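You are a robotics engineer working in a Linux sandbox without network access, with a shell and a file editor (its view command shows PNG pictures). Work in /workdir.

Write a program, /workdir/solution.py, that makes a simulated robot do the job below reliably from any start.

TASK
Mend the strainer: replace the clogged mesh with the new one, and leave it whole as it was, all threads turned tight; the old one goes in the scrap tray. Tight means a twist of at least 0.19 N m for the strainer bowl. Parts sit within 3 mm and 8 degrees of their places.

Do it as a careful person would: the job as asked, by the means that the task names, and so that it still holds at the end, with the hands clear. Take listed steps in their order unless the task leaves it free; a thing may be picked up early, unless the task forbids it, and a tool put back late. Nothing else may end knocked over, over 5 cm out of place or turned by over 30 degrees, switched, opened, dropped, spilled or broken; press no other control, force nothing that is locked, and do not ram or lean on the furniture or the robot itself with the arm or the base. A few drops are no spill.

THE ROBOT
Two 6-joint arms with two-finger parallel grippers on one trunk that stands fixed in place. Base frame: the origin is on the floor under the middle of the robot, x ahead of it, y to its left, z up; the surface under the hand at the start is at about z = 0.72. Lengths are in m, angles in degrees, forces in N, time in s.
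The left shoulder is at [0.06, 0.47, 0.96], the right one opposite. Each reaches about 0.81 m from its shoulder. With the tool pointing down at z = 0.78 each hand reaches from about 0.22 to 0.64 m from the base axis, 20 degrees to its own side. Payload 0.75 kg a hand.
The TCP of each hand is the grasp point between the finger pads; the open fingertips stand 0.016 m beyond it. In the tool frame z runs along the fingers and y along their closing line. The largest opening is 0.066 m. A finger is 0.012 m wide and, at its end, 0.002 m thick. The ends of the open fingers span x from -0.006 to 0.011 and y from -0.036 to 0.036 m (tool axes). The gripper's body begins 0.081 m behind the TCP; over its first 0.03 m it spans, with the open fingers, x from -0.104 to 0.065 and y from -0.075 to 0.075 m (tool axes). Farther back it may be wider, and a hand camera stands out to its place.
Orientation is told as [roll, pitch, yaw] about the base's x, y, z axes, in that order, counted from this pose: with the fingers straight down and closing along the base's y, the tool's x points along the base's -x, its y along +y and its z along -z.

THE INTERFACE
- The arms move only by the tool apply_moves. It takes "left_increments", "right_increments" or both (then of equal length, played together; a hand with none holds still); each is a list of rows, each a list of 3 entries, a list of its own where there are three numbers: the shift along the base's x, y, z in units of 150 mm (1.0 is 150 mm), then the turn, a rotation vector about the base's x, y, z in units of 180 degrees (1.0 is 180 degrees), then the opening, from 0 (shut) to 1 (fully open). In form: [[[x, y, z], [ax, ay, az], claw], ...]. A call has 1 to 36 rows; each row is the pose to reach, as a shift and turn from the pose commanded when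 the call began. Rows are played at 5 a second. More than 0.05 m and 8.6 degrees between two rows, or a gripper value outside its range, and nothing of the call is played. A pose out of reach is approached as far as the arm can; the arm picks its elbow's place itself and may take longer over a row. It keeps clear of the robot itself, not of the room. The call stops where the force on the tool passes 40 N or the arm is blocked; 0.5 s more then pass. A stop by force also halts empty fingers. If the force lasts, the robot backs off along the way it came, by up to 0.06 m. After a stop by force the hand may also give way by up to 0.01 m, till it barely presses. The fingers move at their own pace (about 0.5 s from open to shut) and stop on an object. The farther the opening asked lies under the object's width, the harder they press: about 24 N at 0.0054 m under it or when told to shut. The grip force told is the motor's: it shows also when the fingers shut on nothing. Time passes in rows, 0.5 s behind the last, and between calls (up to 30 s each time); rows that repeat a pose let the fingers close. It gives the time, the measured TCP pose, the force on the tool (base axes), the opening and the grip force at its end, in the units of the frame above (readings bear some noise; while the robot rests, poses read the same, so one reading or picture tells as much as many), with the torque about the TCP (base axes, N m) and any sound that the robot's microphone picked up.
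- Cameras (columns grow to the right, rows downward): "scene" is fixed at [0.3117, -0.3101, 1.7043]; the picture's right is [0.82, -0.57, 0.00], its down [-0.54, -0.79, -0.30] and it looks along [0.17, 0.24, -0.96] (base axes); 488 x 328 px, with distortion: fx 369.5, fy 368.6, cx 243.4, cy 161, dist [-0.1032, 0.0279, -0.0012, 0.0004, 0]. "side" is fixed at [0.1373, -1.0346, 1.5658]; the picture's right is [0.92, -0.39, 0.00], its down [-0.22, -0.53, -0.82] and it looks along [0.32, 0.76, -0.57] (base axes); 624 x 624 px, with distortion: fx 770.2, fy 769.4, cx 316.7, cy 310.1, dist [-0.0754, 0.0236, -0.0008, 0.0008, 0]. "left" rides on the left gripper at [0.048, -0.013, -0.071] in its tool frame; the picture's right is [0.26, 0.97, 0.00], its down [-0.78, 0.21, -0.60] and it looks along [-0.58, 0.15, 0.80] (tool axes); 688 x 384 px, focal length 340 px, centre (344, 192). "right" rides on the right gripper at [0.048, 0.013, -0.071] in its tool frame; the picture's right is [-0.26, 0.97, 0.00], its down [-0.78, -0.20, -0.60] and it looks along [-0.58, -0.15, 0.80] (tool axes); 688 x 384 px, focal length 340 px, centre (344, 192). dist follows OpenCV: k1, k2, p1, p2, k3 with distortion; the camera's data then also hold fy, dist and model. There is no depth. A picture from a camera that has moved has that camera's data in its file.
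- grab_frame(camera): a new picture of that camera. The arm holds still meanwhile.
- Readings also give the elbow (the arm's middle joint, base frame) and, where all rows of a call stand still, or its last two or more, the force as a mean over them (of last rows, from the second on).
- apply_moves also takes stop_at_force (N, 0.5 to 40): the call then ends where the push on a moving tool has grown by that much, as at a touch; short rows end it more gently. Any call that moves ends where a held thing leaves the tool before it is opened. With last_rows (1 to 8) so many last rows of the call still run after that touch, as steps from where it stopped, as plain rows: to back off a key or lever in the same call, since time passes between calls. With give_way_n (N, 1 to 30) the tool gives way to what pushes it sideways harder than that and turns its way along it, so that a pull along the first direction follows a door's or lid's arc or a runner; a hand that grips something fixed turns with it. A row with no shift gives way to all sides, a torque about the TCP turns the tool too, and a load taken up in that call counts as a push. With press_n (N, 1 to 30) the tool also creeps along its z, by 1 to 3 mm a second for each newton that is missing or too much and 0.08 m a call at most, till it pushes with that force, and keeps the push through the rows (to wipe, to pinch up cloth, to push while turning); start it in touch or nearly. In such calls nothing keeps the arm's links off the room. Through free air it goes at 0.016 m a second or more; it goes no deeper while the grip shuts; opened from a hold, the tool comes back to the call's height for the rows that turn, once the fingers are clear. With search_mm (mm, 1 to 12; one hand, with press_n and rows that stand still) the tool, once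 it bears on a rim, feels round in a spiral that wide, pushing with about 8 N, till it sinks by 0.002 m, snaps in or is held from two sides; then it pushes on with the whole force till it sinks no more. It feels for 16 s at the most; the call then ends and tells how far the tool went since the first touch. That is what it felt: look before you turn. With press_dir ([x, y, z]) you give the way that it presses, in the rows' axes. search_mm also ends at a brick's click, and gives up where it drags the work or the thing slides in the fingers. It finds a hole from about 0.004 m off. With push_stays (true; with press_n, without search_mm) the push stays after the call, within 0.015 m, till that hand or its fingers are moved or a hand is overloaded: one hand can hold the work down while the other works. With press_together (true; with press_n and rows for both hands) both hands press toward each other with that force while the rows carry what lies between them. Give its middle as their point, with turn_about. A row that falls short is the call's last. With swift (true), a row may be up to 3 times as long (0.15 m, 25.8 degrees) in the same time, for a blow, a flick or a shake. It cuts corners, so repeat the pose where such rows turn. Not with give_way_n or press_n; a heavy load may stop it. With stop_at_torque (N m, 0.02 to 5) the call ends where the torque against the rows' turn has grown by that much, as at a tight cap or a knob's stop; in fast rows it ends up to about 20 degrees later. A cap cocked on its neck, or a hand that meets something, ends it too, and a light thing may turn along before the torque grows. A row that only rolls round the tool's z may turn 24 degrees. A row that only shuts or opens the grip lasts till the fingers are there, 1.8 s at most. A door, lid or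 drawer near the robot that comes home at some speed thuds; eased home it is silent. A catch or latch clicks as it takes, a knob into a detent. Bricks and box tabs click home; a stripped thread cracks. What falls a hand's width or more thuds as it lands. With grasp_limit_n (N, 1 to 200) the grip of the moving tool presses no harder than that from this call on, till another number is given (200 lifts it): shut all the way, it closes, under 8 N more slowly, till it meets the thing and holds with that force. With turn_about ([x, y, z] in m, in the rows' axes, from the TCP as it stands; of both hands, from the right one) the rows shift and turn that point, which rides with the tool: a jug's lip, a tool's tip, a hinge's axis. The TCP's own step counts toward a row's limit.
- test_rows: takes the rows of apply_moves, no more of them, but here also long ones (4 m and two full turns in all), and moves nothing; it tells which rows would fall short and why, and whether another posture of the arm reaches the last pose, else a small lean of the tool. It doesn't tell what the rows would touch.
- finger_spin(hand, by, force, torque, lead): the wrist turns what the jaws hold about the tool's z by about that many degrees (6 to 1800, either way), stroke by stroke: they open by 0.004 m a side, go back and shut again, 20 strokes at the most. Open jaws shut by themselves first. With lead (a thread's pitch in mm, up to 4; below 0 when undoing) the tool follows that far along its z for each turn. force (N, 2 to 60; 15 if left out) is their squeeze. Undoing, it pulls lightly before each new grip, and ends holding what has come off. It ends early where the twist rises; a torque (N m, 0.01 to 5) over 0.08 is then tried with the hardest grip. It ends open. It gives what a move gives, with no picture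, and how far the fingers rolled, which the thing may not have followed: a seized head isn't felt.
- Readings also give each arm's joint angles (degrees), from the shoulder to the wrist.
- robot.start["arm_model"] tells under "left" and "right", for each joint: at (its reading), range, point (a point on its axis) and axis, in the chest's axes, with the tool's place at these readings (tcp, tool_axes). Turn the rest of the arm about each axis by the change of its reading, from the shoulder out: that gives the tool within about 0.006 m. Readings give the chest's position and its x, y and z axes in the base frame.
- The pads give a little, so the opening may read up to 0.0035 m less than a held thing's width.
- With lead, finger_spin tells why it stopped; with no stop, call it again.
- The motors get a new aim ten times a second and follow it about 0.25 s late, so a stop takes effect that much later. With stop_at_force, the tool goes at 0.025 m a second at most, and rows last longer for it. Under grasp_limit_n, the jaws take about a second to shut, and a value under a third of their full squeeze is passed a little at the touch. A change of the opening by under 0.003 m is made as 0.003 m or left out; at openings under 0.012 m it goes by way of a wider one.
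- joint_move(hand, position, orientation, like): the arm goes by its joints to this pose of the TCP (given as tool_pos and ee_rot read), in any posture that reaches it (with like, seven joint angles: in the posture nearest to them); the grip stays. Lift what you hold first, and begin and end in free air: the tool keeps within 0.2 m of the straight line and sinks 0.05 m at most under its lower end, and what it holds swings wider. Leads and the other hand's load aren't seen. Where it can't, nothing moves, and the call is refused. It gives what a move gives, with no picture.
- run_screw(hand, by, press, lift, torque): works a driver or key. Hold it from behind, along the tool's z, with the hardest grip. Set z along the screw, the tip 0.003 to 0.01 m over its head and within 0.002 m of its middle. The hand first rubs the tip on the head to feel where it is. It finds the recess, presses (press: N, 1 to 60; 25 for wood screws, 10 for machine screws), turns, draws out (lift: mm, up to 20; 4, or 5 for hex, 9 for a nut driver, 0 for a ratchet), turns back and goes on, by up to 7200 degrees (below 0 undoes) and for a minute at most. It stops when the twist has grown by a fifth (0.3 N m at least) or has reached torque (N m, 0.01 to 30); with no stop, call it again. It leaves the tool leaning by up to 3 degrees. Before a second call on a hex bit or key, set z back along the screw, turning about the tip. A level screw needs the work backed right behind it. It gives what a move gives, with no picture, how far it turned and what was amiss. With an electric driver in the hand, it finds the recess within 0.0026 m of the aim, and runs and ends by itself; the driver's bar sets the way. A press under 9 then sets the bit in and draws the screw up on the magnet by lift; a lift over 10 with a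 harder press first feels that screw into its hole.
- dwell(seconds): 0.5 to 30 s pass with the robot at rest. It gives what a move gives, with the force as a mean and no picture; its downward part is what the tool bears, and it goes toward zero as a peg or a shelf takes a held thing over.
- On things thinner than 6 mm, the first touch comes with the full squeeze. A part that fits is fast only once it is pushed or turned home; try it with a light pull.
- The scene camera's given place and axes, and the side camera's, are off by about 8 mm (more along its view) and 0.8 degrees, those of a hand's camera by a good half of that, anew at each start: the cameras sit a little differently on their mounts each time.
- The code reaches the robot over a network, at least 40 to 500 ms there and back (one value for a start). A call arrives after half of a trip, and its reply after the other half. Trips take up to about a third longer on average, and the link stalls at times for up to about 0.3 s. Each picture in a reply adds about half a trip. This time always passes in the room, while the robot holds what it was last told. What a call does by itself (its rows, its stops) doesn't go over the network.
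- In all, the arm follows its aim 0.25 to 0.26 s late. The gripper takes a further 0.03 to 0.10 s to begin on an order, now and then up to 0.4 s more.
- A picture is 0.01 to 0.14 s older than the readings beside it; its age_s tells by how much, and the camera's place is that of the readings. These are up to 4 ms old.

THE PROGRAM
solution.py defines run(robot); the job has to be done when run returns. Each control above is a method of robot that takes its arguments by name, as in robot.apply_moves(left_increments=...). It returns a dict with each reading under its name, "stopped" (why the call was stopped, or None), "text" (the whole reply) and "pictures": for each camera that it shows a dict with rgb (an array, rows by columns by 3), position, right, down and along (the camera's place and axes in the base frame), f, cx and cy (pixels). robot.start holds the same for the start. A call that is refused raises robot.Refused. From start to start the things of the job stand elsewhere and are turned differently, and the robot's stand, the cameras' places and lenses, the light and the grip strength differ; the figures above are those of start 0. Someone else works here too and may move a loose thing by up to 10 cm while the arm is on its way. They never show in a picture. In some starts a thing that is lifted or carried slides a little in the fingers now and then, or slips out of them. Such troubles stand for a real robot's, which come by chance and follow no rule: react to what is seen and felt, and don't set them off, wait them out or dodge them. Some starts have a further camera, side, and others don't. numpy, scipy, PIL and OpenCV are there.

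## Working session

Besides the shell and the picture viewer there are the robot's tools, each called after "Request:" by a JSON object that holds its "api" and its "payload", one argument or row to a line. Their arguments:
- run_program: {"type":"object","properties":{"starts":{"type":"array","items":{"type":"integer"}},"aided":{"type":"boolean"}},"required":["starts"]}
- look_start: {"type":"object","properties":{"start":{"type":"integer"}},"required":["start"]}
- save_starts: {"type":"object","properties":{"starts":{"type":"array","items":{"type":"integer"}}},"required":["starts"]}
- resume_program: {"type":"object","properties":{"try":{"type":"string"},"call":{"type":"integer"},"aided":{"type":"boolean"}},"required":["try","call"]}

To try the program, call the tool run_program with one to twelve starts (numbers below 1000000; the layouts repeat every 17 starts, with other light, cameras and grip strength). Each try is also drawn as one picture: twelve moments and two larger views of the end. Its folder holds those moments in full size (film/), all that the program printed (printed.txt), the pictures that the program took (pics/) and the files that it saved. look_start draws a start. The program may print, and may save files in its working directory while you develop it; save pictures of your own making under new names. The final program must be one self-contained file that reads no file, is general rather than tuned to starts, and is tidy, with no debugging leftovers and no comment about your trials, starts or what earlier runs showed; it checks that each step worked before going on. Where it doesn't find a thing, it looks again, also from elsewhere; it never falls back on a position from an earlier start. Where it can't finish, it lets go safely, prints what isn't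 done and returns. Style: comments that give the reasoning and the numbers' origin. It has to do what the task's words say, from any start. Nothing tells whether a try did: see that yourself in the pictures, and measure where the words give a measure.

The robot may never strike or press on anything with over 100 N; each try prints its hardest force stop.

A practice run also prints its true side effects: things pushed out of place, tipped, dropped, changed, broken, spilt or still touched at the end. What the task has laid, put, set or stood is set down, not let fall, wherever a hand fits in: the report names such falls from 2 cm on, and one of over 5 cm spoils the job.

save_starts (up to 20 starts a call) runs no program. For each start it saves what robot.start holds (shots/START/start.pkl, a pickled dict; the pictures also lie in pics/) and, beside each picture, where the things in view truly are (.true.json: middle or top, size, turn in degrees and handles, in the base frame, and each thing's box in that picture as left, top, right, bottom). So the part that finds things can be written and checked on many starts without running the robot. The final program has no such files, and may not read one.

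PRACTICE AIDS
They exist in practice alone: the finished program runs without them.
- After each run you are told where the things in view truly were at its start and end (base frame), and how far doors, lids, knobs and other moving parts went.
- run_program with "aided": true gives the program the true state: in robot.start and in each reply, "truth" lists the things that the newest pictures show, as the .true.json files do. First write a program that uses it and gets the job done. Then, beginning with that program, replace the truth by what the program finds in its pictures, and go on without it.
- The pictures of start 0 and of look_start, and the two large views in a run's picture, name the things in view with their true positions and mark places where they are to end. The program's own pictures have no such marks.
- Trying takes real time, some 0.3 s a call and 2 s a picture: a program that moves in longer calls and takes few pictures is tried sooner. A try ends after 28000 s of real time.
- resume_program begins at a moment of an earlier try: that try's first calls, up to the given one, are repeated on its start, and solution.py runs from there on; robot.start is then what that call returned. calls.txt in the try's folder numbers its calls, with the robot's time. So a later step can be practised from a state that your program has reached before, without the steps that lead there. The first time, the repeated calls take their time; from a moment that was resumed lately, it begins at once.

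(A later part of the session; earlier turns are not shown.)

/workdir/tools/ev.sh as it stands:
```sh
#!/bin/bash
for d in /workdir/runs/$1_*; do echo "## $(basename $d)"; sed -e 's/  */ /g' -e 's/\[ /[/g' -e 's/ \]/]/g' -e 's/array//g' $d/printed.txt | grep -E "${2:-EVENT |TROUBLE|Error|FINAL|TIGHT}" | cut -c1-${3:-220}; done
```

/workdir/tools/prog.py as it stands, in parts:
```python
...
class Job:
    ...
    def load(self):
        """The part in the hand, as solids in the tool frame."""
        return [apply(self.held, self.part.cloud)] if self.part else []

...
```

View /workdir/view/m.png

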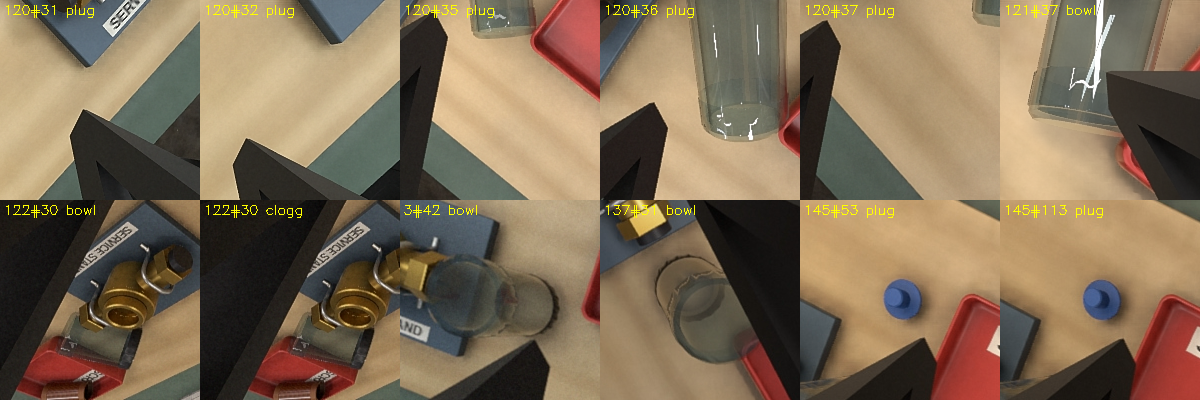

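```bash
cd /workdir; tools/ev.sh 027 '.' 150 | awk '/## 027_start146/{p=1} p' | awk '/PLAN bowl/{n++} n==2' | grep -v settle | head -42 | cut -c1-150; python3 - <<'E'
import pickle
L=pickle.load(open('/workdir/runs/027_start146/log.pkl','rb'))
last=None
for i,(k,kw,r) in enumerate(L):
    for t in r.get('truth') or []:
        if t['name']=='strainer bowl' and i>235: print(i,t['centre'],t['yaw'],t['tilt'],end=' | ')
E
```

```text
PLAN bowl left lean 6 roll 159 tilt 0 spot [-0.5 -1.6 792.5]
 go c209 t583 travel [-23.4 219.8 851.3] miss [-0.1 0.9 0.8] F [-2.1 1.3 -2.8] w 0.066 st 0.410 lag [-0.0 -1.4 -0.7] 
look#46 c210 approach left 46/46 ok chg [-0.5 0.4 0.5] stand [-0.5 -1.5] true [0.0 0.0] -90.0
 track bowl True 0.85 at [-20.0 217.9 777.3] tilt 0 err [0.0 -1.1 1.3] truetilt 0
 go c211 t587 approach [-22.7 220.6 792.7] miss [-0.1 0.2 1.2] F [1.1 -0.7 -1.7] w 0.066 st 0.402 lag [-0.1 -1.2 -0.5] 
 shut 0.0486
 go c217 t600 take [-21.9 220.0 808.2] miss [-0.5 0.1 -1.9] F [-1.6 0.2 -2.1] w 0.0486 st 0.403 lag [-0.1 -1.4 -0.3] 
 go c218 t602 take [-21.9 220.0 824.2] miss [0.5 -0.2 -2.6] F [2.1 -1.0 -1.6] w 0.0486 st 0.405 lag [-0.1 -1.5 -0.2] 
look#47 c219 take left 18/18 ok chg [0.1 0.1 0.1] stand [-0.5 -1.5] true [0.0 0.0] -90.0
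 feel bowl slid 1.8 [0.67, 0.68] at [-19.1 217.9 804.7] tilt 0 err [0.9 -1.1 0.7] truetilt 0
 go c221 t612 bring [-1.8 1.2 946.5] miss [0.1 1.3 -2.4] F [-7.9 8.9 -5.1] w 0.0486 st 0.575 lag [0.0 -1.4 -0.3] 
look#48 c222 bring left 87/87 ok chg [-1.0 -1.2 0.1] stand [-0.5 -1.5] true [0.0 0.0] -90.0
 feel bowl slid 0.3 [0.59, 0.57] at [-1.4 -1.1 927.0] tilt 1 err [-1.4 -3.1 0.0] truetilt 0
 go c223 t617 insert [-1.9 1.1 864.3] miss [-1.5 0.3 -5.5] F [6.9 -6.4 0.2] w 0.0486 st 0.554 lag [-0.2 -1.6 -0.5] 
look#49 c224 insert left 74/74 ok chg [0.6 0.3 -0.2] stand [-0.5 -1.5] true [0.0 0.0] -90.0
 feel bowl slid 0.6 [0.63, 0.62] at [-1.4 -1.1 841.6] tilt 0 err [-0.4 -3.1 -0.4] truetilt 1
 go c226 t623 insert [-2.0 1.2 844.2] miss [0.1 -0.8 8.8] F [-7.9 5.8 5.0] w 0.0486 st 0.552 lag [-0.1 -0.7 -0.1] 
look#50 c227 insert left 73/73 ok chg [0.2 -0.3 -0.1] stand [-0.5 -1.6] true [0.0 0.0] -90.0
 feel bowl slid 2.1 [0.62, 0.58] at [0.1 -3.2 833.9] tilt 0 err [0.1 -3.2 -3.1] truetilt 0
 go c228 t626 insert [-2.2 1.5 853.7] miss [0.2 -0.7 -0.2] F [-5.7 5.4 -2.8] w 0.0486 st 0.552 lag [-0.1 -1.5 -0.3] 
 go c230 t631 let_go [-1.6 0.9 909.2] miss [0.1 -0.5 -4.4] F [-2.7 2.9 -2.1] w 0.0655 st 0.565 lag [-0.1 -2.0 -0.0] 
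look#51 c231 let_go left 128/128 ok chg [0.6 -0.2 -0.2] stand [-0.6 -1.5] true [0.0 0.0] -90.0
 track bowl True 0.61 at [0.0 -2.8 836.4] tilt 0 err [0.0 -2.8 -0.6] truetilt 0
STROKES left lean 0 swing 150
 go c232 t634 travel [-0.8 0.2 923.4] miss [0.9 -0.2 -2.3] F [8.4 -6.8 2.1] w 0.0655 st 0.571 lag [-0.1 -2.0 0.1] 
 go c234 t646 travel [2.1 -4.9 908.6] miss [-0.2 0.6 -2.3] F [8.3 -7.3 1.4] w 0.0655 st 0.594 lag [-0.2 -1.5 -1.3] 
look#52 c235 approach left 92/100 ok chg [2.7 -0.3 0.5] stand [-0.6 -1.4] true [0.0 0.0] -90.0
 track bowl True 0.52 at [-2.8 -0.9 836.1] tilt 0 err [-2.8 -0.9 -0.9] truetilt 0
 go c236 t650 approach [-0.6 -3.0 851.9] miss [1.8 -0.2 -0.8] F [7.1 -7.3 0.3] w 0.0655 st 0.577 lag [-0.1 -2.0 0.0] 
 go c240 t664 turn_bowl [-1.4 1.5 851.9] miss [-0.6 -1.9 0.9] F [-2.1 2.0 -1.6] w 0.0655 st 0.572 lag [-0.1 -1.9 -0.2] 
look#53 c241 turn_bowl left 97/97 ok chg [0.7 -0.0 -0.3] stand [-0.6 -1.4] true [0.0 0.0] -90.0
 shut 0.0489
 go c248 t686 turn_bowl [-2.4 -0.6 851.7] miss [-0.8 0.5 1.0] F [-2.2 0.9 -5.1] w 0.0489 st 0.573 lag [-0.1 -1.5 -1.0] 
 twist 0.02
look#54 c251 turn_bowl left 13/13 ok chg [-0.2 -0.2 0.2] stand [-0.7 -1.2] true [0.0 0.0] -90.0
 go c253 t700 turn_bowl [-1.5 1.7 850.2] miss [-0.1 0.7 2.6] F [-3.9 3.7 -1.5] w 0.066 st 0.571 lag [-0.0 -1.7 -0.3] 
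look#55 c254 turn_bowl left 93/95 ok chg [-0.1 0.1 -0.1] stand [-0.8 -1.3] true [0.0 0.0] -90.0
 shut 0.0489
 go c261 t722 turn_bowl [-3.2 -1.2 848.4] miss [-1.2 1.0 -0.2] F [-0.5 -0.5 0.3] w 0.0489 st 0.573 lag [-0.2 -1.4 -0.9] 
 twist 0.04
look#56 c264 turn_bowl left 12/12 ok chg [-0.0 -0.4 0.2] stand [-1.3 -1.0] true [-1.0 0.0] -90.0
 go c266 t736 turn_bowl [-2.1 1.9 848.5] miss [-0.9 0.8 0.4] F [-5.5 5.0 -0.6] w 0.066 st 0.571 lag [-0.1 -1.5 -0.6] 
236 [0.463, 0.07, 0.837] -43.0 0 | 237 [0.463, 0.07, 0.837] -43.0 0 | 238 [0.463, 0.07, 0.837] -43.0 0 | 239 [0.463, 0.07, 0.837] -43.0 0 | 240 [0.463, 0.07, 0.837] -43.0 0 | 241 [0.463, 0.07, 0.837] -43.0 0 | 242 [0.463, 0.07, 0.837] -43.0 0 | 243 [0.463, 0.07, 0.837] -43.0 0 | 244 [0.463, 0.07, 0.837] -43.0 0 | 245 [0.463, 0.07, 0.837] -43.0 1 | 246 [0.463, 0.07, 0.836] 61.0 0 | 247 [0.463, 0.07, 0.836] 17.0 0 | 248 [0.463, 0.07, 0.836] 17.0 0 | 249 [0.463, 0.07, 0.836] 17.0 0 | 250 [0.463, 0.07, 0.836] 17.0 0 | 251 [0.463, 0.07, 0.836] 17.0 0 | 252 [0.463, 0.07, 0.836] 17.0 0 | 253 [0.463, 0.07, 0.836] 17.0 0 | 254 [0.463, 0.07, 0.836] 17.0 0 | 255 [0.463, 0.07, 0.836] 17.0 0 | 256 [0.463, 0.07, 0.836] 17.0 0 | 257 [0.463, 0.07, 0.836] 17.0 0 | 258 [0.463, 0.07, 0.836] 18.0 0 | 259 [0.463, 0.07, 0.835] 122.0 0 | 260 [0.462, 0.07, 0.834] 78.0 0 | 261 [0.462, 0.07, 0.834] 78.0 0 | 262 [0.462, 0.07, 0.834] 78.0 0 | 263 [0.462, 0.07, 0.834] 78.0 0 | 264 [0.462, 0.07, 0.834] 78.0 0 | 265 [0.462, 0.07, 0.834] 78.0 0 | 266 [0.462, 0.07, 0.834] 78.0 0 | 267 [0.462, 0.07, 0.834] 78.0 0 | 268 [0.462, 0.07, 0.834] 78.0 0 | 269 [0.462, 0.07, 0.834] 78.0 0 | 270 [0.462, 0.07, 0.833] -177.0 0 | 271 [0.462, 0.07, 0.833] 139.0 0 | 272 [0.462, 0.07, 0.833] 139.0 0 | 273 [0.462, 0.07, 0.833] 139.0 0 | 274 [0.462, 0.07, 0.833] 139.0 0 | 275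 [0.462, 0.07, 0.833] 139.0 0 | 276 [0.462, 0.07, 0.833] 139.0 0 | 277 [0.462, 0.07, 0.833] 139.0 0 | 278 [0.462, 0.07, 0.833] 139.0 0 | 279 [0.462, 0.07, 0.833] 139.0 0 | 280 [0.462, 0.07, 0.833] 139.0 0 | 281 [0.462, 0.07, 0.833] 139.0 0 | 282 [0.462, 0.07, 0.832] -1.0 0 | 283 [0.462, 0.07, 0.832] -1.0 0 | 284 [0.462, 0.071, 0.832] -6.0 0 | 285 [0.462, 0.071, 0.832] -6.0 0 | 286 [0.462, 0.071, 0.832] -11.0 0 | 287 [0.462, 0.071, 0.832] -11.0 0 | 288 [0.462, 0.071, 0.832] -16.0 0 | 289 [0.462, 0.071, 0.832] -16.0 0 | 290 [0.462, 0.07, 0.832] -20.0 0 | 291 [0.462, 0.071, 0.832] -20.0 0 | 292 [0.462, 0.07, 0.832] -25.0 0 | 293 [0.462, 0.07, 0.832] -25.0 0 | 294 [0.463, 0.07, 0.832] -30.0 0 | 295 [0.463, 0.07, 0.832] -30.0 0 | 296 [0.462, 0.07, 0.832] -35.0 0 | 297 [0.462, 0.07, 0.832] -35.0 0 | 298 [0.463, 0.07, 0.832] -40.0 0 | 299 [0.463, 0.07, 0.832] -40.0 0 | 300 [0.463, 0.07, 0.832] -45.0 0 | 301 [0.463, 0.07, 0.832] -45.0 0 | 302 [0.463, 0.07, 0.832] -50.0 0 | 303 [0.463, 0.07, 0.832] -50.0 0 | 304 [0.463, 0.07, 0.832] -55.0 0 | 305 [0.463, 0.07, 0.832] -55.0 0 | 306 [0.463, 0.07, 0.832] -60.0 0 | 307 [0.463, 0.07, 0.832] -60.0 0 | 308 [0.463, 0.07, 0.832] -65.0 0 | 309 [0.463, 0.07, 0.832] -65.0 0 | 310 [0.463, 0.07, 0.832] -70.0 0 | 311 [0.463, 0.07, 0.832] -70.0 0 | 312 [0.463, 0.07, 0.832] -75.0 0 | 313 [0.463, 0.07, 0.832] -75.0 0 | 314 [0.463, 0.07, 0.832] -80.0 0 | 315 [0.463, 0.07, 0.832] -80.0 0 | 316 [0.463, 0.07, 0.832] -85.0 0 | 317 [0.463, 0.07, 0.832] -85.0 0 | 318 [0.463, 0.07, 0.832] -90.0 0 | 319 [0.463, 0.07, 0.832] -90.0 0 | 320 [0.463, 0.07, 0.832] -94.0 0 | 321 [0.463, 0.07, 0.832] -94.0 0 | 322 [0.463, 0.07, 0.831] -100.0 0 | 323 [0.463, 0.07, 0.831] -100.0 0 | 324 [0.463, 0.07, 0.831] -104.0 0 | 325 [0.463, 0.07, 0.831] -104.0 0 | 326 [0.463,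 0.07, 0.831] -109.0 0 | 327 [0.463, 0.07, 0.831] -109.0 0 | 328 [0.463, 0.07, 0.831] -115.0 0 | 329 [0.463, 0.07, 0.831] -115.0 0 | 330 [0.463, 0.07, 0.831] -119.0 0 | 331 [0.463, 0.07, 0.831] -119.0 0 | 332 [0.463, 0.07, 0.831] -125.0 0 | 333 [0.463, 0.07, 0.831] -125.0 0 | 334 [0.463, 0.07, 0.831] -129.0 0 | 335 [0.463, 0.07, 0.831] -129.0 0 | 336 [0.463, 0.07, 0.831] -134.0 0 | 337 [0.463, 0.07, 0.831] -134.0 0 | 338 [0.463, 0.07, 0.831] -139.0 0 | 339 [0.463, 0.07, 0.831] -139.0 0 | 340 [0.463, 0.07, 0.831] -145.0 0 | 341 [0.463, 0.07, 0.831] -145.0 0 | 342 [0.463, 0.07, 0.831] -149.0 0 | 343 [0.463, 0.07, 0.831] -149.0 0 | 344 [0.463, 0.07, 0.831] -154.0 0 | 345 [0.463, 0.07, 0.831] -154.0 0 | 346 [0.463, 0.07, 0.831] -159.0 0 | 347 [0.463, 0.07, 0.831] -159.0 0 | 348 [0.463, 0.07, 0.831] -159.0 0 | 349 [0.463, 0.07, 0.831] -159.0 0 | 350 [0.463, 0.07, 0.831] -159.0 0 | 351 [0.463, 0.07, 0.831] -159.0 0 | 352 [0.463, 0.07, 0.831] -159.0 0 | 353 [0.463, 0.07, 0.831] -159.0 0 | 354 [0.463, 0.07, 0.831] -159.0 0 | 355 [0.463, 0.07, 0.831] -159.0 0 | 356 [0.463, 0.07, 0.831] -164.0 0 | 357 [0.463, 0.07, 0.831] -164.0 0 | 358 [0.463, 0.07, 0.831] -169.0 0 | 359 [0.463, 0.07, 0.831] -169.0 0 | 360 [0.463, 0.07, 0.831] -174.0 0 | 361 [0.463, 0.07, 0.831] -174.0 0 | 362 [0.463, 0.07, 0.831] -179.0 0 | 363 [0.463, 0.07, 0.831] -179.0 0 | 364 [0.462, 0.071, 0.831] 176.0 0 | 365 [0.462, 0.071, 0.831] 176.0 0 | 366 [0.462, 0.071, 0.831] 172.0 0 | 367 [0.462, 0.071, 0.831] 172.0 0 | 368 [0.462, 0.071, 0.831] 167.0 0 | 369 [0.462, 0.071, 0.831] 167.0 0 | 370 [0.462, 0.071, 0.831] 161.0 0 | 371 [0.462, 0.071, 0.831] 161.0 0 | 372 [0.462, 0.071, 0.831] 157.0 0 | 373 [0.462, 0.071, 0.831] 157.0 0 | 374 [0.462, 0.071, 0.831] 152.0 0 | 375 [0.462, 0.071, 0.831] 152.0 0 | 376 [0.462,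 0.071, 0.831] 147.0 0 | 377 [0.462, 0.071, 0.831] 147.0 0 | 378 [0.462, 0.071, 0.831] 142.0 0 | 379 [0.462, 0.071, 0.831] 142.0 0 | 380 [0.462, 0.071, 0.831] 137.0 0 | 381 [0.462, 0.071, 0.831] 137.0 0 | 382 [0.462, 0.071, 0.831] 133.0 0 | 383 [0.462, 0.071, 0.831] 133.0 0 | 384 [0.462, 0.071, 0.831] 130.0 0 | 385 [0.462, 0.071, 0.831] 130.0 0 | 386 [0.462, 0.071, 0.831] 129.0 0 | 387 [0.462, 0.071, 0.831] 129.0 0 | 388 [0.462, 0.071, 0.831] 125.0 0 | 389 [0.462, 0.071, 0.831] 125.0 0 | 390 [0.462, 0.071, 0.831] 125.0 0 | 391 [0.462, 0.071, 0.831] 125.0 0 | 392 [0.462, 0.071, 0.831] 125.0 0 | 393 [0.462, 0.071, 0.831] 125.0 0 | 394 [0.462, 0.071, 0.831] 125.0 0 | 395 [0.462, 0.071, 0.831] 125.0 0 | 396 [0.462, 0.071, 0.831] 125.0 0 | 397 [0.462, 0.071, 0.831] 125.0 0 | 398 [0.462, 0.071, 0.831] 125.0 0 | 
```

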